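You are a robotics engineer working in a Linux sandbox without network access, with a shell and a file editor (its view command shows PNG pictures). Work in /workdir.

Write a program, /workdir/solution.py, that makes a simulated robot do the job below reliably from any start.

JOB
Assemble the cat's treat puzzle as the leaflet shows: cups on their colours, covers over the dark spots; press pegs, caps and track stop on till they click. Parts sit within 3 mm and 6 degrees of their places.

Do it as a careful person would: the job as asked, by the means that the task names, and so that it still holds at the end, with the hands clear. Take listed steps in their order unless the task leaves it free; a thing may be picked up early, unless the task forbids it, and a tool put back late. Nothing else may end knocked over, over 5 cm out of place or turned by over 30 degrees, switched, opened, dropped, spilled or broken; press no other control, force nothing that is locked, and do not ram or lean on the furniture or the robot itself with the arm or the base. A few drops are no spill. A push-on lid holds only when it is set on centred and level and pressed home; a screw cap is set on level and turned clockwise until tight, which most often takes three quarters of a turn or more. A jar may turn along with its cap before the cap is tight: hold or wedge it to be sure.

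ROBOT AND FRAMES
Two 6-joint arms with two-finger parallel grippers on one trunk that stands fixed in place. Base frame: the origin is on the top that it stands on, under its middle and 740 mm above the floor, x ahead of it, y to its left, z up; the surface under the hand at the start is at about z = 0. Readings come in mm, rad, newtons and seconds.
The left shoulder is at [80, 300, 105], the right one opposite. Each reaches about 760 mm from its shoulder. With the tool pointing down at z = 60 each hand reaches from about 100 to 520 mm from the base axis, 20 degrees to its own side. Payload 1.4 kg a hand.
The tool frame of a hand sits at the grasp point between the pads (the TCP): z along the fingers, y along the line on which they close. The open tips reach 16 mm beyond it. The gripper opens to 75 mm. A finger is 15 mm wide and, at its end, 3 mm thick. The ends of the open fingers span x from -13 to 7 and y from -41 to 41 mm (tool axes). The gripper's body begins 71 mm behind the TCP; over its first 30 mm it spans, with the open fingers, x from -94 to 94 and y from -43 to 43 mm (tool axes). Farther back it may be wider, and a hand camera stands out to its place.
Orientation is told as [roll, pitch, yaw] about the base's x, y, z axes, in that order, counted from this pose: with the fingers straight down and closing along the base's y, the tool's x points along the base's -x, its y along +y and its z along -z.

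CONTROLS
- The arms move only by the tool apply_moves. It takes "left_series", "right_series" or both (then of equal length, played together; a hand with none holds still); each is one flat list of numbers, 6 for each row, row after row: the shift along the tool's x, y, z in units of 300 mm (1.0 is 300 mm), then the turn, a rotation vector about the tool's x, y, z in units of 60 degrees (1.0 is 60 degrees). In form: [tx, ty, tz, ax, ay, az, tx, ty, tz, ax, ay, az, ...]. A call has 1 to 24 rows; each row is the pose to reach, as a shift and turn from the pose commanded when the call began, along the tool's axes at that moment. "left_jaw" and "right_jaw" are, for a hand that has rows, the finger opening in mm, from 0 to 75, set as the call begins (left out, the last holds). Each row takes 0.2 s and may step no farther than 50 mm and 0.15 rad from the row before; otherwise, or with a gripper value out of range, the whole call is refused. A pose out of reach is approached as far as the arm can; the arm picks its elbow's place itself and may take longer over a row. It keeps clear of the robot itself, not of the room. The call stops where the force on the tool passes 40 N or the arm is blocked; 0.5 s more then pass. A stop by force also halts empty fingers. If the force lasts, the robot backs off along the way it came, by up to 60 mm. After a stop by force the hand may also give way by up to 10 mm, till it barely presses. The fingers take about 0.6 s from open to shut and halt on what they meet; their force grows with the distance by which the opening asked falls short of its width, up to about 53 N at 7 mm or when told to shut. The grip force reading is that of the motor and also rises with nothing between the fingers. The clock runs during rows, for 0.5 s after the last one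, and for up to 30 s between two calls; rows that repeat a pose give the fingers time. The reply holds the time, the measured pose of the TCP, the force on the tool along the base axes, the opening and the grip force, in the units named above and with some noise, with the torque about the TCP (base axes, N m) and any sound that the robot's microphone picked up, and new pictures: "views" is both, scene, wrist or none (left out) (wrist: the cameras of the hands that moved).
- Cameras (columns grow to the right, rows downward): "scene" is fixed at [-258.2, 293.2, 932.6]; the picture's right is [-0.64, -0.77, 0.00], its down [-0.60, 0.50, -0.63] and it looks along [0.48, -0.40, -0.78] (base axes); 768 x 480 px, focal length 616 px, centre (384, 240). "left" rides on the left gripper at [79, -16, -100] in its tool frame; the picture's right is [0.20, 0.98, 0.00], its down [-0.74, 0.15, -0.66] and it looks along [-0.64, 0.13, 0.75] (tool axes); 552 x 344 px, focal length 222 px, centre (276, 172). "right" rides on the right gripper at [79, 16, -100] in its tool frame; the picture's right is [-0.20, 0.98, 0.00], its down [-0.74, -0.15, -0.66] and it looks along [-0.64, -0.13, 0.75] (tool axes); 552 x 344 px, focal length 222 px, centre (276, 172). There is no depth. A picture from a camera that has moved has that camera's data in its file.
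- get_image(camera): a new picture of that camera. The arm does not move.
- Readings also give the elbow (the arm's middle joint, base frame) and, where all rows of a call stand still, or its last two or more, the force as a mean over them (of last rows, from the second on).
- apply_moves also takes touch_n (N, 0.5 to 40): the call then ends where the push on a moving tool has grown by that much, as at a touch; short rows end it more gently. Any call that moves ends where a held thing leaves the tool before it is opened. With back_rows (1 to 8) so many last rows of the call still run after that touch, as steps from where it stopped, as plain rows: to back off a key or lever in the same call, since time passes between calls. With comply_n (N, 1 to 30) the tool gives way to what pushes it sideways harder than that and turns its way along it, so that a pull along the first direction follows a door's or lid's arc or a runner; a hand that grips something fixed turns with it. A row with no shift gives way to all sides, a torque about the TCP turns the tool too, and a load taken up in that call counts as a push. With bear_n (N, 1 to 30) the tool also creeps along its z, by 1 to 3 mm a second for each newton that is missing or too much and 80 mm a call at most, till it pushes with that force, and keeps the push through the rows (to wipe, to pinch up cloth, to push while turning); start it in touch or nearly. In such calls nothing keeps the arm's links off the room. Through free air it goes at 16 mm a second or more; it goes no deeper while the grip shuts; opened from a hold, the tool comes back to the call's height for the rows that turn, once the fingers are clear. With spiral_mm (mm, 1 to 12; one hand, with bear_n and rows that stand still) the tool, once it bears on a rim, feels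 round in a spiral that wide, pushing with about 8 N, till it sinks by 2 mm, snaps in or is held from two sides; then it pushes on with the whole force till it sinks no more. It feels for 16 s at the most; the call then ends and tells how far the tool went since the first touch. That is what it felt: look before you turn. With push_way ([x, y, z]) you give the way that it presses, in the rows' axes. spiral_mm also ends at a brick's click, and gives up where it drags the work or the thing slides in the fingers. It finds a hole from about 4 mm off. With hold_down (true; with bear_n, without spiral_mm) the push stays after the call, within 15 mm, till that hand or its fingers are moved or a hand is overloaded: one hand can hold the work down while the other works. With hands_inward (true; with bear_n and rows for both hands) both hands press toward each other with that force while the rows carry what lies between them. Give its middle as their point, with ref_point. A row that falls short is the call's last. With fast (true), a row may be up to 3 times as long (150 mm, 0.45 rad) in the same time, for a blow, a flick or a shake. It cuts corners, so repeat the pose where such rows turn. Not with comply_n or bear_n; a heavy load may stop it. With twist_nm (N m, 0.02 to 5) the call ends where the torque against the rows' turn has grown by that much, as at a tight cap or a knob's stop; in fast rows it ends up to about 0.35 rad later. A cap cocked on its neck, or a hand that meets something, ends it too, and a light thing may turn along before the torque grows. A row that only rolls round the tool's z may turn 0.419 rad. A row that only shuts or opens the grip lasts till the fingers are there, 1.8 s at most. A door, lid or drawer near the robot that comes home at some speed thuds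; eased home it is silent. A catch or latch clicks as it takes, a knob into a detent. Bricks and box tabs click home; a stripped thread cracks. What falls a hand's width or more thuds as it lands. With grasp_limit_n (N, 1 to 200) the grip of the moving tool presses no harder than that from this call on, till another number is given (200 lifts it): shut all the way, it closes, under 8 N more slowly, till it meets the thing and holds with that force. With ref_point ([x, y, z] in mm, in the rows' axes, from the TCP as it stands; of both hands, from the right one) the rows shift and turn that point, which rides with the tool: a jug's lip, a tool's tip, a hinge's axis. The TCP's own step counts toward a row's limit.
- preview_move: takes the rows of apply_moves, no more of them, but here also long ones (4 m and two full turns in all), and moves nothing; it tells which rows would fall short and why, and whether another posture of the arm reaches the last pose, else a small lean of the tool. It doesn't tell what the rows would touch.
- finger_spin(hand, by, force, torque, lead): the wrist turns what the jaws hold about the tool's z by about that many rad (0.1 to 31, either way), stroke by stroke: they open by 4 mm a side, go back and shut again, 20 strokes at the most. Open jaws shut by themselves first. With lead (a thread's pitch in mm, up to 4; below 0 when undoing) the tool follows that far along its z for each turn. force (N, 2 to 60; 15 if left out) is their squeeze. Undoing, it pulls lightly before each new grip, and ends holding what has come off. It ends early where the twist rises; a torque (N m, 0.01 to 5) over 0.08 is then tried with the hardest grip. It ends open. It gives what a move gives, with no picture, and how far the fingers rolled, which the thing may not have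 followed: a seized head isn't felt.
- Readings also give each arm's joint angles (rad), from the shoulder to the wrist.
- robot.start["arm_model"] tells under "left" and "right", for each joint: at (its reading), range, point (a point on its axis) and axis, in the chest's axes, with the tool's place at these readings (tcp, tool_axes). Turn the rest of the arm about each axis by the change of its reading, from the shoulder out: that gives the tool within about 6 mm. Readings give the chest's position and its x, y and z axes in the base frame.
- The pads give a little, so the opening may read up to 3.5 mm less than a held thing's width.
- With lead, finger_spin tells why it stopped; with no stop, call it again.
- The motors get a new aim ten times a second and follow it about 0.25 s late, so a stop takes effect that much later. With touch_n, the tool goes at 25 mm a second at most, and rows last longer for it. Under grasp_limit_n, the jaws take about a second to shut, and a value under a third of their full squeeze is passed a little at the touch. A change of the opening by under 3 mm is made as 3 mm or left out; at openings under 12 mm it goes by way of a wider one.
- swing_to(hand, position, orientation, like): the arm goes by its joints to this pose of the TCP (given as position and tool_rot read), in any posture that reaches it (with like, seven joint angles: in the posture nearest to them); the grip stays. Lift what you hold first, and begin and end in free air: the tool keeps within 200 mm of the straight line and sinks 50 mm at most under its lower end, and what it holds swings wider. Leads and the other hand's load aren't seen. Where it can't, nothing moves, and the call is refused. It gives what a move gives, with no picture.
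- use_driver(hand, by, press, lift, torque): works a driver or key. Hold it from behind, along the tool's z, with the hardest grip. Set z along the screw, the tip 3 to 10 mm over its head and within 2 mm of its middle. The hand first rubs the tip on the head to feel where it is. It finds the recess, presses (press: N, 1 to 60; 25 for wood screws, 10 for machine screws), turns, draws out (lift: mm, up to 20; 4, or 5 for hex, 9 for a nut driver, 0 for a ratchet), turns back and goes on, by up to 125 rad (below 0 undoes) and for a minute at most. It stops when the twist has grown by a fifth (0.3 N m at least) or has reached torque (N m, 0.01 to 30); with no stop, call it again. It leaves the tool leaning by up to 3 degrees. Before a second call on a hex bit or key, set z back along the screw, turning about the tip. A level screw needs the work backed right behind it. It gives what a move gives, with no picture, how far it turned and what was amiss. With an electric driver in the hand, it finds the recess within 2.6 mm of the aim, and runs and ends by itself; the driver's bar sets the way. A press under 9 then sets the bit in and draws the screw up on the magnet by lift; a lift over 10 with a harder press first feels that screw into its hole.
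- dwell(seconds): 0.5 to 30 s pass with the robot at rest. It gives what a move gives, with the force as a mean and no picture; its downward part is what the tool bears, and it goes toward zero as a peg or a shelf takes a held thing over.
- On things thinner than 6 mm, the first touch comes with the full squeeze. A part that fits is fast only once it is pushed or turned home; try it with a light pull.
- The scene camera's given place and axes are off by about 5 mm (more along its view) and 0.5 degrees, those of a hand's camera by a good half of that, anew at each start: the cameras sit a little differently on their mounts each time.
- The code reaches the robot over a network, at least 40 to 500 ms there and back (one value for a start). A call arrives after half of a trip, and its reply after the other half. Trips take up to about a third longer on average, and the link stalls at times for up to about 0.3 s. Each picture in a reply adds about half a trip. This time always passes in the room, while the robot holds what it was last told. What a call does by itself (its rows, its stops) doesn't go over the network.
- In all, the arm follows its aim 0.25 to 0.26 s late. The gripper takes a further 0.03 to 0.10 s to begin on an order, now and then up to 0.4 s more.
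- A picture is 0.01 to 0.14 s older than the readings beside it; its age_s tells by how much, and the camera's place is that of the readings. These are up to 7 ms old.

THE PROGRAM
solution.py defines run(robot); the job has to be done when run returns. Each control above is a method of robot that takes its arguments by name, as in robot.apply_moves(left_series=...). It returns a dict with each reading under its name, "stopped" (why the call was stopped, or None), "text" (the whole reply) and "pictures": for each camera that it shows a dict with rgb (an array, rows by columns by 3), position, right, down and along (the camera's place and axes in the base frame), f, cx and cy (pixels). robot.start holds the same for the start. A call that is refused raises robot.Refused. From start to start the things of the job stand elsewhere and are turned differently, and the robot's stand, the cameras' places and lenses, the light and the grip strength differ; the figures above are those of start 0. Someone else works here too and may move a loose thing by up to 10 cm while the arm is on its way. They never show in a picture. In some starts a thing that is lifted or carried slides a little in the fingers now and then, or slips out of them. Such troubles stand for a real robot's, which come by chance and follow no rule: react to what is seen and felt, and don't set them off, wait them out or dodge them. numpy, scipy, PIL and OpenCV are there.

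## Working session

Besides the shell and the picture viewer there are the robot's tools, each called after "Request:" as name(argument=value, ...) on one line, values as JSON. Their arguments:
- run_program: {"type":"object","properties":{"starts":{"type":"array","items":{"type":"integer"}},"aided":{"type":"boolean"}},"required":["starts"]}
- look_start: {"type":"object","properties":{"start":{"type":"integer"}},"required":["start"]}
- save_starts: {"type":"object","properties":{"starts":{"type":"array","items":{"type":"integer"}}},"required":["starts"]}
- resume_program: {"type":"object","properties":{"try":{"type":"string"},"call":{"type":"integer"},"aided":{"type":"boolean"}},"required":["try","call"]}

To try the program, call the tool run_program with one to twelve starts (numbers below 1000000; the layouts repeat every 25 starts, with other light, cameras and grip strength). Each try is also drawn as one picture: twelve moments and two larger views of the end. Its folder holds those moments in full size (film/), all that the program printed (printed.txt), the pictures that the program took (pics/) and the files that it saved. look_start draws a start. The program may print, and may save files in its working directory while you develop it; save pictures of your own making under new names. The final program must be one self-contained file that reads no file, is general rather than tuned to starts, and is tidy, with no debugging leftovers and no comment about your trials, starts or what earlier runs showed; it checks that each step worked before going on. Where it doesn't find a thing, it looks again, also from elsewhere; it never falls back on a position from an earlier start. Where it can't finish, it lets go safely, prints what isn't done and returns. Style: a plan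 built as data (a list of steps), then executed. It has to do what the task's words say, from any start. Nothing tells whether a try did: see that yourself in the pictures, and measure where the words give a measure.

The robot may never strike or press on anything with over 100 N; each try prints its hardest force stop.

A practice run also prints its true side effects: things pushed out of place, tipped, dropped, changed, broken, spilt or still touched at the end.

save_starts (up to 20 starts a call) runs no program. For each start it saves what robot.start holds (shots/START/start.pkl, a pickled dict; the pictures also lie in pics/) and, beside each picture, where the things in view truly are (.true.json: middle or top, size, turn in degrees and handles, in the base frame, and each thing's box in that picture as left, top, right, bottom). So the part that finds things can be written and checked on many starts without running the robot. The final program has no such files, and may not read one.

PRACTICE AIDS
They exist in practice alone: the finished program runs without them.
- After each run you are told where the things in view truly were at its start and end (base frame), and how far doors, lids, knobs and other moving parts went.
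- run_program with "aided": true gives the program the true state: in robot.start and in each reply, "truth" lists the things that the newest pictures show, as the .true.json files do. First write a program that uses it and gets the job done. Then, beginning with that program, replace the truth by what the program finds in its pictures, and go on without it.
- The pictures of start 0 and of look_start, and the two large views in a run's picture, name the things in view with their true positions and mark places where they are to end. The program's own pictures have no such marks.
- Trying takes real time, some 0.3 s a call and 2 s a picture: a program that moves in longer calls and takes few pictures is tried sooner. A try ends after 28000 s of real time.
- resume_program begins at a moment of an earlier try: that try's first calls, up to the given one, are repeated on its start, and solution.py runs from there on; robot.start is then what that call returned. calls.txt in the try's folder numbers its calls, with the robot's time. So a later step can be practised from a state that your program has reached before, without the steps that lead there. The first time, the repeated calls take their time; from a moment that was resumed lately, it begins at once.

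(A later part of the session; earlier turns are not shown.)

```bash
cd /workdir; ls; ls src tmp; wc src/*.py
```

```text
build.py
dev_stub.py
exp
pics
runs
shots
solution.py
src
src_v1
start0
tmp
src:
__pycache__
arm.py
debug.py
find.py
fitting.py
handle.py
head.txt
job.py
kin.py
models.py
plan.py
room.py
see.py
spot.py
survey.py
world.py

tmp:
__pycache__
a.png
b.png
ba.py
bf.py
built.py
c.py
c0.png
cal.pkl
cal.py
cal10.py
cal11.py
cal2.py
cal3.pkl
cal3.py
cal4.py
cal5.pkl
cal5.py
cal6.py
cal7.py
cal8.py
cal9.py
capf.py
cl.py
col.py
d.sh
e1.py
e2.py
e3.py
f1.py
f2.py
f3.py
f4.py
f5.py
f6.py
f7.py
fake.py
fba.py
geo.py
hole.py
hs.py
hs2.py
k.py
lag.py
lag2.py
lay.py
leaf.npy
leaf.py
lg.py
m.py
m0.png
m12.png
m16.png
m20.png
m24.png
m4.png
m8.png
mock.py
mont.py
o0.txt
o4.txt
op.py
paw.py
pba.py
pba2.py
plot.py
rc.py
s1.py
s2.py
selfc.py
selfc2.py
show.py
shp.py
shp2.py
sight0.pkl
sight4.pkl
sl.py
st.py
stiff.py
sub.py
t1.py
t2.py
t3.py
t4.py
t5.py
t6.py
t7.py
t8.py
t9.py
tri.py
v.py
vw.py
x0.pkl
x1.pkl
x2.pkl
x3.pkl
x4.pkl
x5.pkl
x6.pkl
x7.pkl
   346   2285  18064 src/arm.py
    97    446   6353 src/debug.py
    66    553   4488 src/find.py
   209   1312  10903 src/fitting.py
   180   1035   8547 src/handle.py
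   227   1330  11797 src/job.py
   118    640   4344 src/kin.py
    62    586   3822 src/models.py
   138   1085   8487 src/plan.py
   118   1051   7767 src/room.py
   231   1579  12219 src/see.py
   146   1099   8715 src/spot.py
   142    859   7787 src/survey.py
   147    981   7863 src/world.py
  2227  14841 121156 total
```

```bash
cd /workdir/src; cat kin.py models.py arm.py
```

```text
from contextlib import suppress

import numpy as np
from scipy.spatial.transform import Rotation
from debug import *  #D

# ---------------------------------------------------------------- poses and arm kinematics
DOWN = np.diag([-1.0, 1.0, -1.0])
ARM_BASE = {"left": np.array([60.0, 300.0]), "right": np.array([60.0, -300.0])}
UPPER, FORE, FORE_BEND, WRIST = 264.0, 252.24, 0.2402, 74.0
TCP_FROM_WRIST = np.array([44.0, 0.0, 166.3])
JOINT_LOW = np.array([-2.58, -1.535, 0.035, -1.535, -1.535, -2.059])
JOINT_HIGH = np.array([2.58, 2.059, 3.054, 1.535, 1.535, 2.059])
deg = np.radians


def rot(axis, angle):
    """Rotation matrices about a coordinate axis (0, 1 or 2), for one angle or an array of them."""
    angle = np.asarray(angle, float)
    i, j = (axis + 1) % 3, (axis + 2) % 3
    m = np.zeros(angle.shape + (3, 3))
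    m[..., axis, axis] = 1
    m[..., i, i] = m[..., j, j] = np.cos(angle)
    m[..., j, i] = np.sin(angle)
    m[..., i, j] = -m[..., j, i]
    return m


def pose(position=(0, 0, 0), rotation=np.eye(3)):
    position, rotation = np.asarray(position, float), np.asarray(rotation, float)
    t = np.zeros(np.broadcast_shapes(position.shape[:-1], rotation.shape[:-2]) + (4, 4))
    t[..., :3, :3], t[..., :3, 3], t[..., 3, 3] = rotation, position, 1
    return t


def inv(t):
    return np.linalg.inv(t)


def carry(t, points):
    """Points given in the frame t, in the frame that t is given in."""
    return np.asarray(points, float) @ np.swapaxes(t[..., :3, :3], -1, -2) + (t[..., None, :3, 3] if t.ndim > 2 else t[:3, 3])


def twist(v):
    """The pose for a shift v[:3] and a rotation vector v[3:]."""
    return pose(v[..., :3], Rotation.from_rotvec(v[..., 3:]).as_matrix())


def untwist(t):
    return np.r_[t[:3, 3], Rotation.from_matrix(t[:3, :3]).as_rotvec()]


def shifted(t, shift):
    t = t.copy()
    t[..., :3, 3] += shift
    return t


def unit(v):
    return v / np.maximum(np.linalg.norm(v, axis=-1, keepdims=True), 1e-12)


def wrap(angle):
    return (angle + np.pi) % (2 * np.pi) - np.pi


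def tool_axes(yaw, lean=0.0):
    """Fingers down, turned by yaw; a positive lean raises the camera's side."""
    return rot(2, yaw) @ rot(1, lean) @ DOWN


def arm_frames(hand, q):
    """Shoulder, elbow and wrist pitch points, and the tool pose, for joint angles q (..., 6)."""
    q = np.asarray(q, float)
    pitch = q[..., 1] + q[..., 2] + q[..., 3]
    out = np.stack([np.cos(q[..., 0]), np.sin(q[..., 0]), 0 * pitch], -1)
    up = np.array([0.0, 0.0, 1.0])

    def link(length, angle):
        return length * (np.sin(angle)[..., None] * out + np.cos(angle)[..., None] * up)

    shoulder = np.r_[ARM_BASE[hand], 105.0] + 20 * out
    elbow = shoulder + link(UPPER, q[..., 1])
    knuckle = elbow + link(FORE, q[..., 1] + q[..., 2] - FORE_BEND)
    axes = rot(2, q[..., 0]) @ rot(1, pitch - np.pi) @ rot(0, q[..., 4]) @ DOWN @ rot(2, q[..., 5])
    return shoulder, elbow, knuckle, pose(knuckle + link(WRIST, pitch) + axes @ TCP_FROM_WRIST, axes)


def forward(hand, q):
    return arm_frames(hand, q)[3]


def joints_for(hand, t):
    """Joint angles for tool poses t (..., 4, 4); NaN where the arm is too short."""
    axes = t[..., :3, :3]
    centre = t[..., :3, 3] - axes @ TCP_FROM_WRIST
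    d = centre[..., :2] - ARM_BASE[hand]
    turn = np.arctan2(d[..., 1], d[..., 0])
    local = rot(2, -turn) @ axes
    pitch = np.arctan2(local[..., 0, 2], local[..., 2, 2]) % (2 * np.pi)
    side = np.arcsin(np.clip(local[..., 1, 2], -1, 1))
    rest = DOWN @ rot(0, -side) @ rot(1, np.pi - pitch) @ local
    roll = np.arctan2(rest[..., 1, 0], rest[..., 0, 0])
    r = np.hypot(d[..., 0], d[..., 1]) - 20 - WRIST * np.sin(pitch)
    z = centre[..., 2] - 105 - WRIST * np.cos(pitch)
    c = (r * r + z * z - UPPER ** 2 - FORE ** 2) / (2 * UPPER * FORE)
    bend = np.arccos(np.where(np.abs(c) < 1, c, np.nan))
    lean = np.arctan2(r, z) - np.arctan2(FORE * np.sin(bend), UPPER + FORE * np.cos(bend))
    elbow = bend + FORE_BEND
    return np.stack([turn, lean, elbow, pitch - lean - elbow, side, roll], -1)


def joint_margin(q):
    """How far (rad) the nearest joint is from its end; negative when out of reach."""
    room = np.minimum(q - JOINT_LOW, JOINT_HIGH - q)
    room[..., 2] = np.minimum(room[..., 2], q[..., 2] - FORE_BEND - 0.3)
    return np.nan_to_num(room.min(-1), nan=-1.0)
from see import *

# ---------------------------------------------------------------- the puzzle and the gripper, in mm
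BOARD_TOP = 30.0
WELLS = {"red": (-146, 64), "yellow": (-86, 64), "green": (-26, 64), "blue": (34, 64)}
POSTS = [(-150, 0), (-50, 0)]
TRACK = -64.0
TRACK_MOUTH = 18.1  # where a slider's middle is when it meets the rails
STOP_HOLE = (10.5, TRACK)
PINS = [(122, 32)] + [(122 + 42 * np.cos(a), 32 + 42 * np.sin(a)) for a in deg(30 + 60 * np.arange(6))]
RAILS = [block((-166.2, -3.9), (TRACK + side * inner, TRACK + side * 28.2), heights)
         for side in (-1, 1) for inner, heights in ((13, (7.3, 10.3)), (22, (0, 7.3)))]
PROFILES = {"cup": [(22, 0), (22, 44)], "stop": [(10, 0), (10, 42)], "peg": [(9, 0), (8.95, 11), (8.45, 22), (7.3, 33.5), (6.45, 36), (5.3, 37)]}


def oval(centre, half):
    return lathe([(1, 0)], sides=20) * (*half, 1) + (*centre, 0)


def board_shapes():
    """The bare board. Its frame has z = 0 on the top face and x along the track toward the open end."""
    marks = [(lathe([(27.9, 0)], place, 48), colour) for colour, place in WELLS.items()]
    marks += [(lathe([(11.8, 0)], (u + 44, v)), "brown") for u, v in POSTS]
    marks += [(lathe([(10.9, 0)], (u, TRACK)), "brown") for u in (-143, -83, -23)]
    marks += [(lathe([(11.1, 0)], STOP_HOLE), "brown"), (oval((145.2, -74.7), (9.2, 8.4)), "brown")]
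    marks += [(oval(toe, (3.8, 5.0)), "brown") for toe in [(150.3, -56.9), (139.9, -56.9), (158.3, -65), (132, -65)]]
    white = [lathe(profile, post, 16) for post in POSTS for profile in ([(6.4, 0), (6.4, 7.7)], [(3.9, 7.7), (3.9, 15.5), (2.9, 16.5)])]
    white += [lathe([(3.9, 0), (3.9, 6.8), (2.9, 7.8)], pin, 16) for pin in PINS]
    white += RAILS + [block((-178, -166.2), (TRACK - 28.2, TRACK + 28.2), (0, 9.4))]
    return ([Shape(points, colour, "wood", solid=False) for points, colour in marks] + [Shape(points, "white", "wood") for points in white]
            + [Shape(block((-180, 180), (-100, 100), (-BOARD_TOP, 0)), "wood", solid=False, weight=0.4)])


def part_shapes(kind, colour):
    """The convex pieces of a part; its origin is the middle of its underside (of a cover: under its hole)."""
    if kind == "cap":
        return [Shape(lathe([(11, 14), (6, 17.9)]), colour), Shape(lathe([(11, 0), (11, 14)]), None, solid=False, weight=0.5)]
    if kind == "slider":
        flange = np.r_[block((-22, 22), (-17, 17), (0, 5.5)), block((-19, 19), (-20, 20), (0, 5.5))]
        bodies = [flange, block((-22, 22), (-11.5, 11.5), (5.5, 12)), lathe([(9, 12), (9, 31), (8, 32)])]
    elif kind == "cover":
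        bodies = [lathe([(15, 0), (15, 8)]), block((0, 44), (-9, 9), (0, 7.4)), lathe([(17, 0), (17, 7.2)], (44, 0)),
                  lathe([(6.8, 7.2), (6.8, 25), (5.8, 26)], (44, 0))]
    else:
        bodies = [lathe(PROFILES[kind])]
    return [Shape(points, colour) for points in bodies]


FINGER = np.array([  # z, x on the camera's side, x on the far side, outer y, inner y on the camera's side, inner y on the far side
    (17.9, 3.6, -2.8, 2.3, 0, 0), (14.9, 5.2, -5.6, 2.8, 0, 0), (3.9, 5.6, -14.7, 4.8, 0, -0.2), (-8.1, 4.7, -25.8, 7.2, -0.8, 0.4),
    (-28.1, 4.9, -46.2, 14.8, 1.1, 2.2), (-53.1, 4.3, -79.9, 26.4, 4, 1.9), (-61.1, 3.9, -92, 26, 5, 2.3)])


def gripper_shapes(opening):
    """Both fingers and the gripper's body, in the tool's frame."""
    shapes = [Shape(block((8, -94), (-55, 55), (-62, -110)), "black", weight=0)]
    for side in (-1, 1):
        rings = np.array([[(near, outer, z), (near, near_in, z), (far, 0.8 * outer, z), (far, far_in, z)]
                          for z, near, far, outer, near_in, far_in in FINGER])
        rings = (rings + (0, opening / 2, 0)) * (1, side, 1)
        shapes += [Shape(rings[a:b].reshape(-1, 3), "black") for a, b in ((0, 3), (2, 4), (3, 5), (4, 7))]
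    return shapes
from models import *

# ---------------------------------------------------------------- where the hands really are, and moving them
HANDS = ("left", "right")
PLAY = np.array([3.3, 0.6, 0.3, 0.5, 0.6, 1.5]) / 1000  # half the backlash of each joint
STICTION = np.array([4.5, 9.0, 8.5, 6.0, 7.0, 7.5]) / 1000  # how far each joint trails its command
STIFFNESS = np.array([80.0, 80.0, 80.0, 40.0, 10.0, 10.0]) * 1000  # N mm per rad


def read_pose(reply, hand):
    return pose(reply[hand + "_position"], Rotation.from_euler("xyz", reply[hand + "_tool_rot"]).as_matrix() @ DOWN)


def gravity(hand, q):
    """The moment of the arm's weight about each joint, in rough units."""
    shoulder, elbow, knuckle, t = arm_frames(hand, np.asarray(q)[..., None, :] + np.r_[np.zeros((1, 6)), np.eye(6) * 1e-4])
    heights = (0.75 * shoulder + 1.25 * elbow + knuckle)[..., 2] + t[..., 2, :] @ (0.4 * np.r_[-TCP_FROM_WRIST, 1] + (-32, 0, -80, 0.8))
    return (heights[..., :1] - heights[..., 1:]) * 100


def jacobian(hand, q, point):
    """How a point that rides with the tool shifts, and the tool turns, for each joint (base axes)."""
    t = forward(hand, q + np.r_[np.zeros((1, 6)), np.eye(6) * 1e-5])
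    places = t[:, :3] @ np.r_[point, 1]
    return np.c_[places[1:] - places[0], Rotation.from_matrix(t[1:, :3, :3] @ t[0, :3, :3].T).as_rotvec()].T * 1e5


class Gauge:
    """A Kalman filter for what the readings leave out, learnt from pictures of the board and of the fingers.

    For each hand: joint offsets, sag, backlash, a remainder that fades as the arm moves, the camera's mount and the arm's footing.
    Last come the board's x, y and yaw."""

    LOCAL = 0.0014

    def __init__(self, start):
        self.mounts = {hand: inv(read_pose(start, hand)) @ Picture(start["pictures"][hand]).place for hand in HANDS}
        means = [np.r_[0, 2, -11, 0, 0, 0, 0, 0.55, 2.5, 7.5, -2.5, 0, PLAY * 1000, np.zeros(15), 4.5 * side, -12, 0] / 1000 for side in (1, -1)]
        spread = np.r_[0.015, 0.008, 0.014, [0.04] * 3, 1e-6, 0.0003, 0.0005, 0.003, 0.003, 1e-6, 0.0004 + PLAY / 5, [self.LOCAL] * 6,
                       [3.0] * 3, [0.006] * 3, 20, 20, 10, 0.005, 0.004, 1e-6]
        self.x, self.cov = np.r_[means[0], means[1], 0, 0, 0], np.diag(np.r_[spread, spread, 10, 10, 0.04] ** 2)
        for hand, base in ARM_BASE.items():
            places = block((200, 300, 400), base[1] * np.array([0, 0.5, 1, 1.5]), (40,))
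            q = joints_for(hand, pose(places, DOWN))

            def middle(x):
                tools = [self.tool(hand, read + self.error(hand, gravity(hand, read), 0, x), x) for read in q]
                return pose(np.mean(tools, 0)[..., :3, 3])

            self.learn_place(middle, np.eye(3), places.mean(0), 2.5)

    def terms(self, hand, x=None):
        x = self.x if x is None else x
        return [x[..., k:k + 6] for k in 36 * HANDS.index(hand) + 6 * np.arange(6)]

    def error(self, hand, load, slack, x=None):
        offset, sag, play, local, _, _ = self.terms(hand, x)
        return offset + sag * load - play * slack + local

    def mount(self, hand, x=None):
        return self.mounts[hand] @ twist(self.terms(hand, x)[4])

    def footing(self, hand, x=None):
        base = np.r_[ARM_BASE[hand], 0]
        return pose(base) @ twist(self.terms(hand, x)[5]) @ pose(-base)

    def frames(self, hand, q):
        """The true shoulder, elbow and wrist points and the true tool pose at the true joint angles q."""
        footing, (*points, tool) = self.footing(hand), arm_frames(hand, q)
        return [carry(footing, p) for p in points] + [footing @ tool]

    def tool(self, hand, q, x=None):
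        return self.footing(hand, x) @ forward(hand, q)

    def joints(self, hand, tool):
        return joints_for(hand, inv(self.footing(hand)) @ tool)

    def margin(self, hand, q):
        """How far the nearest joint is from its end, truly or by its reading."""
        return np.minimum(joint_margin(q), joint_margin(q - self.terms(hand)[0]))

    def board(self, x=None):
        x = self.x if x is None else x
        return pose(x[..., -3:] * (1, 1, 0) + (0, 0, BOARD_TOP), rot(2, x[..., -1]))

    def set_board(self, x, y, yaw):
        self.x[-3:] = x, y, yaw
        self.cov[-3:], self.cov[:, -3:] = 0, 0
        self.cov[-3:, -3:] = np.diag([10.0, 10.0, 0.04]) ** 2

    def loosen_board(self, by):
        self.cov[-3:, -3:] += np.diag([by, by, by / 150]) ** 2

    def moved(self, hand, turned):
        """Let the local remainder fade after the joints have turned by that much."""
        keep = np.exp(-(turned + 0.3 * turned.max() + 0.004) / 0.5)
        k = 36 * HANDS.index(hand) + 18 + np.arange(6)
        self.x[k] *= keep
        self.cov[k] *= keep[:, None]
        self.cov[:, k] *= keep
        self.cov[k, k] += self.LOCAL ** 2 * (1 - keep ** 2)

    def expect(self, model, x=None):
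        """The pose that a model of the state gives, and its slope."""
        x = self.x if x is None else x
        t = model(x)
        near = inv(t) @ model(x + np.eye(len(x)) * 1e-5)
        return t, np.c_[near[:, :3, 3], Rotation.from_matrix(near[:, :3, :3]).as_rotvec()].T * 1e5

    def learn(self, model, guess, spread, fit):
        """Take in an outline fit that began at `guess` with the covariance `spread`."""
        told = np.linalg.inv(fit.cov) - np.linalg.inv(spread)
        pull = np.linalg.solve(spread, untwist(inv(guess) @ fit.t))
        prior, x = np.linalg.inv(self.cov), self.x
        for _ in range(3 if np.linalg.norm(fit.t[:3, 3] - guess[:3, 3]) > 2 else 1):
            t, slope = self.expect(model, x)
            info = prior + slope.T @ told @ slope
            x = x + np.linalg.solve(info, slope.T @ (pull - told @ untwist(inv(fit.t) @ t)) - prior @ (x - self.x))
        cov = np.linalg.inv(info)
        self.x, self.cov = x, (cov + cov.T) / 2

    def learn_place(self, model, axes, values, noise):
        """Take in where the point that the model gives lies along these axes."""
        t, slope = self.expect(model)
        h = axes @ t[:3, :3] @ slope[:3]
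        gain = self.cov @ h.T @ np.linalg.inv(h @ self.cov @ h.T + np.eye(len(h)) * noise ** 2)
        self.x, self.cov = self.x + gain @ (values - axes @ t[:3, 3]), self.cov - gain @ h @ self.cov


class Stance:
    """An arm's readings at one moment, and its true poses then, as the gauge's state x tells them."""

    def __init__(self, gauge, hand, read, slack):
        self.gauge, self.hand, self.read, self.slack, self.load = gauge, hand, read, slack, gravity(hand, read)

    def joints(self, x=None):
        return self.read + self.gauge.error(self.hand, self.load, self.slack, x)

    def tool(self, x=None):
        return self.gauge.tool(self.hand, self.joints(x), x)

    def camera(self, x=None):
        return self.tool(x) @ self.gauge.mount(self.hand, x)


class Arm:
    """One arm, moved along paths of true joint angles; makes up for sag, friction and backlash."""

    def __init__(self, robot, hand, gauge):
        self.robot, self.hand, self.gauge = robot, hand, gauge
        self.read = joints_for(hand, read_pose(robot.start, hand))
        self.slack = np.zeros(6)
        self.aim = self.read + self.droop(self.read)
        self.lag = np.c_[np.zeros(6), STICTION]
        self.lag_cov = np.tile(np.diag([0.004, 0.002]) ** 2, (6, 1, 1))
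        self.opening = self.jaw = robot.start[hand + "_opening"]
        self.reply, self.halted, self.synced = robot.start, False, False
        self.wrist_trail, self.clicks = np.array([0.004, 0.006]), 0

    def droop(self, q):
        return gravity(self.hand, q) * (0, 0, 0.0035, 0, -0.015, 0) + (0, 0, -0.02, 0, 0, 0)

    @property
    def q(self):
        return self.stance().joints()

    @property
    def tool(self):
        return self.stance().tool()

    def stance(self):
        return Stance(self.gauge, self.hand, self.read.copy(), self.slack.copy())

    def centred(self):
        """The commands that leave every joint where it is, furthest from slipping either way."""
        return self.read + self.droop(self.read) + self.lag[:, 0]

    def sync(self):
        """Rows count from the last commanded pose, which is unknown at first and after a stop: command one outright."""
        aim = self.centred()
        t = forward(self.hand, aim)
        try:
            reply = self.robot.swing_to(hand=self.hand, position=t[:3, 3].tolist(), like=self.reply[self.hand + "_joint angles"],
                                        orientation=Rotation.from_matrix(t[:3, :3] @ DOWN).as_euler("xyz").tolist())
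        except self.robot.Refused:
            return
        self.take(reply, [aim], False)
        self.synced = not reply["stopped"]

    def commands(self, path):
        """Joint commands that drag the joints along a path of true angles."""
        load = gravity(self.hand, path)
        centre, band = self.lag.T
        slack, at, trail = self.slack, self.q, self.aim - self.read - self.droop(self.read) - centre
        out = []
        for q, droop, weight in zip(path, self.droop(path), load):
            go = np.abs(q - at) > 0.0005
            slack, trail = np.where(go, np.sign(q - at), slack), np.where(go, np.sign(q - at) * band, trail)
            at = np.where(go, q, at)
            out.append(at - self.gauge.error(self.hand, weight, slack) + droop + centre + trail)
        return np.array(out)

    def send(self, aims, jaw=None, look=False, free=True, **options):
        """Play joint commands as rows, in as many calls as that takes; a stop ends it."""
        aims = self.within_limits(np.asarray(aims))
        self.jaw = self.jaw if jaw is None else float(np.clip(jaw, 0, 75))
        for first in range(0, len(aims), 24):
            batch = aims[first:first + 24]
            rows = [untwist(t) / np.repeat([300, np.pi / 3], 3) for t in inv(forward(self.hand, self.aim)) @ forward(self.hand, batch)]
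            asked = {self.hand + "_series": np.ravel(rows).tolist(), **options}
            if jaw is not None and first == 0:
                asked[self.hand + "_jaw"] = self.jaw
            if look and first + 24 >= len(aims):
                asked["views"] = "wrist"
            reply = self.robot.apply_moves(**asked)
            self.halted = bool(reply["stopped"]) or "out of reach" in reply["text"]
            self.take(reply, batch, free and not self.halted)
            if self.halted:
                self.aim, self.synced = self.centred(), False
                break

    def within_limits(self, aims):
        """The same commands with rows put in between where a step would be too long."""
        out = [self.aim]
        for aim in aims:
            step = untwist(inv(forward(self.hand, out[-1])) @ forward(self.hand, aim))
            count = int(max(np.linalg.norm(step[:3]) / 48, np.linalg.norm(step[3:]) / 0.144)) + 1
            out += list(np.linspace(out[-1], aim, count + 1)[1:])
        return np.array(out[1:])

    def take(self, reply, aims, free):
        """Follow the backlash through the rows, and learn how the joints trail their commands."""
        read = joints_for(self.hand, read_pose(reply, self.hand))
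        self.clicks += "snap" in reply["text"] or "click" in reply["text"]
        centre, band = self.lag.T
        at, heading, turned = self.read, np.zeros(6), np.zeros(6)
        pulled = aims - self.droop(aims) - centre if free else []
        for k, aim in enumerate(list(pulled) + [read]):
            now = np.clip(at, aim - band, aim + band) if k < len(pulled) else read
            if k < len(pulled):
                heading = np.where(np.abs(now - at) > 0.0003, np.sign(now - at), heading)
            if k != len(pulled) - 1:
                self.slack = np.clip(self.slack + (now - at) / PLAY, -1, 1)
                turned, at = turned + np.abs(now - at), now
        self.gauge.moved(self.hand, turned)
        self.lag_cov[:, 0, 0] += 0.0003 ** 2 + np.minimum(turned.max(), 0.5) * 0.002 ** 2
        trail = aims[-1] - read - self.droop(read)
        for j in np.flatnonzero(heading * self.synced):
            h = np.array([1, heading[j]])
            gain = self.lag_cov[j] @ h / (h @ self.lag_cov[j] @ h + (STICTION[j] / 3) ** 2)
            self.lag[j] += gain * np.clip(trail[j] - h @ self.lag[j], -0.02, 0.02)
            self.lag_cov[j] -= np.outer(gain, h @ self.lag_cov[j]) - np.diag([0, 0.0002 ** 2])
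        self.lag[:, 1] = np.clip(self.lag[:, 1], STICTION / 3, STICTION * 2)
        self.aim, self.read, self.reply, self.opening = aims[-1], read, reply, reply[self.hand + "_opening"]

    def paced(self, path, speed):
        """Rows along a dense path: `speed` mm a row at the most, easing in and out."""
        path = np.r_[[self.q], path]
        t = forward(self.hand, path)
        turns = Rotation.from_matrix(np.swapaxes(t[:-1, :3, :3], 1, 2) @ t[1:, :3, :3]).magnitude()
        steps = np.maximum(np.linalg.norm(np.diff(t[:, :3, 3], axis=0), axis=1), np.maximum(turns, np.abs(np.diff(path, axis=0)).max(1) * 0.6) * 320)
        along = np.r_[0, np.cumsum(steps + 1e-9)]
        count = int(along[-1] / speed + 1.6)
        pace = np.minimum(np.minimum(np.arange(count) + 1, 2 * (count - np.arange(count)) - 1), 3.0 if count > 2 else 1.5)
        pace[-1] = min(pace[-1], 1)
        marks = np.cumsum(pace) / pace.sum() * along[-1]
        return np.stack([np.interp(marks, along, column) for column in path.T], -1)

    def follow(self, path, speed=42, rest=0, **options):
        aims = self.commands(self.paced(path, speed))
        self.send(np.r_[aims, np.tile(aims[-1], (rest, 1))], **options)

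    def line(self, target, start=None):
        """True joint angles along the straight way to a tool pose."""
        start = self.tool if start is None else start
        turn = Rotation.from_matrix(start[:3, :3].T @ target[:3, :3]).as_rotvec()
        share = np.linspace(0, 1, int(np.linalg.norm(target[:3, 3] - start[:3, 3]) / 8 + np.linalg.norm(turn) * 20) + 2)[1:, None]
        return self.gauge.joints(self.hand, pose(start[:3, 3] + share * (target - start)[:3, 3], start[:3, :3] @ Rotation.from_rotvec(share * turn).as_matrix()))

    def stay(self, rows=1, **options):
        self.send(np.tile(self.centred(), (rows, 1)), free=False, **options)

    def miss(self, target, point):
        """How far a point that rides with the tool is from its place at the target pose, and the turn that is missing."""
        now = self.tool
        return np.r_[carry(target, point) - carry(now, point), Rotation.from_matrix(target[:3, :3] @ now[:3, :3].T).as_rotvec()]

    def nudge(self, target, point, rows=2, **options):
        """One short move that takes the point to its place at the target pose; the wrist rests if it can."""
        q, miss = self.q, self.miss(target, point)
        slope = jacobian(self.hand, q, point)
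        step = np.linalg.solve(slope, miss)
        step[3:] *= np.abs(step[3:]) > 0.007
        step[:3] = np.linalg.solve(slope[:3, :3], miss[:3] - slope[:3, 3:] @ step[3:])
        self.send(self.commands(q + step * np.minimum(np.arange(1, rows + 1) / max(rows - 1, 1), 1)[:, None]), **options)

    def settle(self, target, point, within=0.4, tries=4, **options):
        """Nudge the point until it is there; gives the distance that is left."""
        for _ in range(tries):
            miss = self.miss(target, point)
            if np.linalg.norm(miss[:3]) < within and np.linalg.norm(miss[3:]) < 0.015:
                break
            self.nudge(target, point, **options)
            if self.halted:
                break
        return np.linalg.norm(self.miss(target, point)[:3])

    def trim(self, point, place, within=0.4, tries=5):
        """With two wrist joints alone, shift a point of the tool till a dip would take it through `place`."""
        for _ in range(tries):
            slope, miss = jacobian(self.hand, self.q, point)[:3], place - carry(self.tool, point)
            step = np.linalg.solve(np.c_[slope[:, 3:5], slope @ self.downward(point)], miss)[:2]
            off = np.abs(step) * np.linalg.norm(slope[:, 3:5], axis=0) > within
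            if not off.any():
                break
            back, on = self.centred(), self.centred()
            back[3:5] += off * (step - 0.011 - self.lag[3:5, 1])
            on[3:5] += off * (step + self.wrist_trail)
            wanted = self.read[3:5] + step
            self.send([back, back, on], free=False)
            self.wrist_trail += 0.3 * off * np.clip(wanted - self.read[3:5], -0.006, 0.006)

    def downward(self, point):
        """The turns of the joints that lower a point of the tool by 1 mm: of the shoulder alone, if its lever is long."""
        slope = jacobian(self.hand, self.q, point)
        return np.eye(6)[1] / -slope[2, 1] if slope[2, 1] < -230 else np.linalg.solve(slope, -np.eye(6)[2]) * (0, 1, 1, 1, 0, 0)

    def dip(self, point, by):
        """Lower a point of the tool with as few joints as may be; a negative amount raises it."""
        turn = self.downward(point) * by
        moving = np.abs(turn) > 0.002
        self.send(self.centred() + np.sign(turn) * moving * self.lag[:, 1] + turn * np.array([[0.25], [0.65], [1]]), free=False)

    def give(self, point):
        """How far the commands must lead the joints for each newton that a point of the tool presses down with."""
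        return -jacobian(self.hand, self.q, point)[2] / STIFFNESS

    def stir(self, point, reach, push=0):
        """Circle a point of the tool with the wrist, out to `reach` mm, under the load that it bears; then bear down, and ease off."""
        lever = np.linalg.norm(jacobian(self.hand, self.q, point)[:3, 3:5], axis=0)
        radii = np.r_[np.linspace(1.5, reach, 15), [2.0] * (6 if push else 0)][:, None]
        angles = np.arange(len(radii)) * 1.2
        aims = np.tile(self.aim, (len(radii) + 2, 1))
        aims[:-2, 3:5] += np.c_[np.cos(angles), np.sin(angles)] * (radii / lever + self.lag[3:5, 1])
        aims[15:-2] += self.give(point) * push * np.minimum(np.arange(1, len(radii) - 14) / 3, 1)[:, None]
        self.send(aims, free=False)
```

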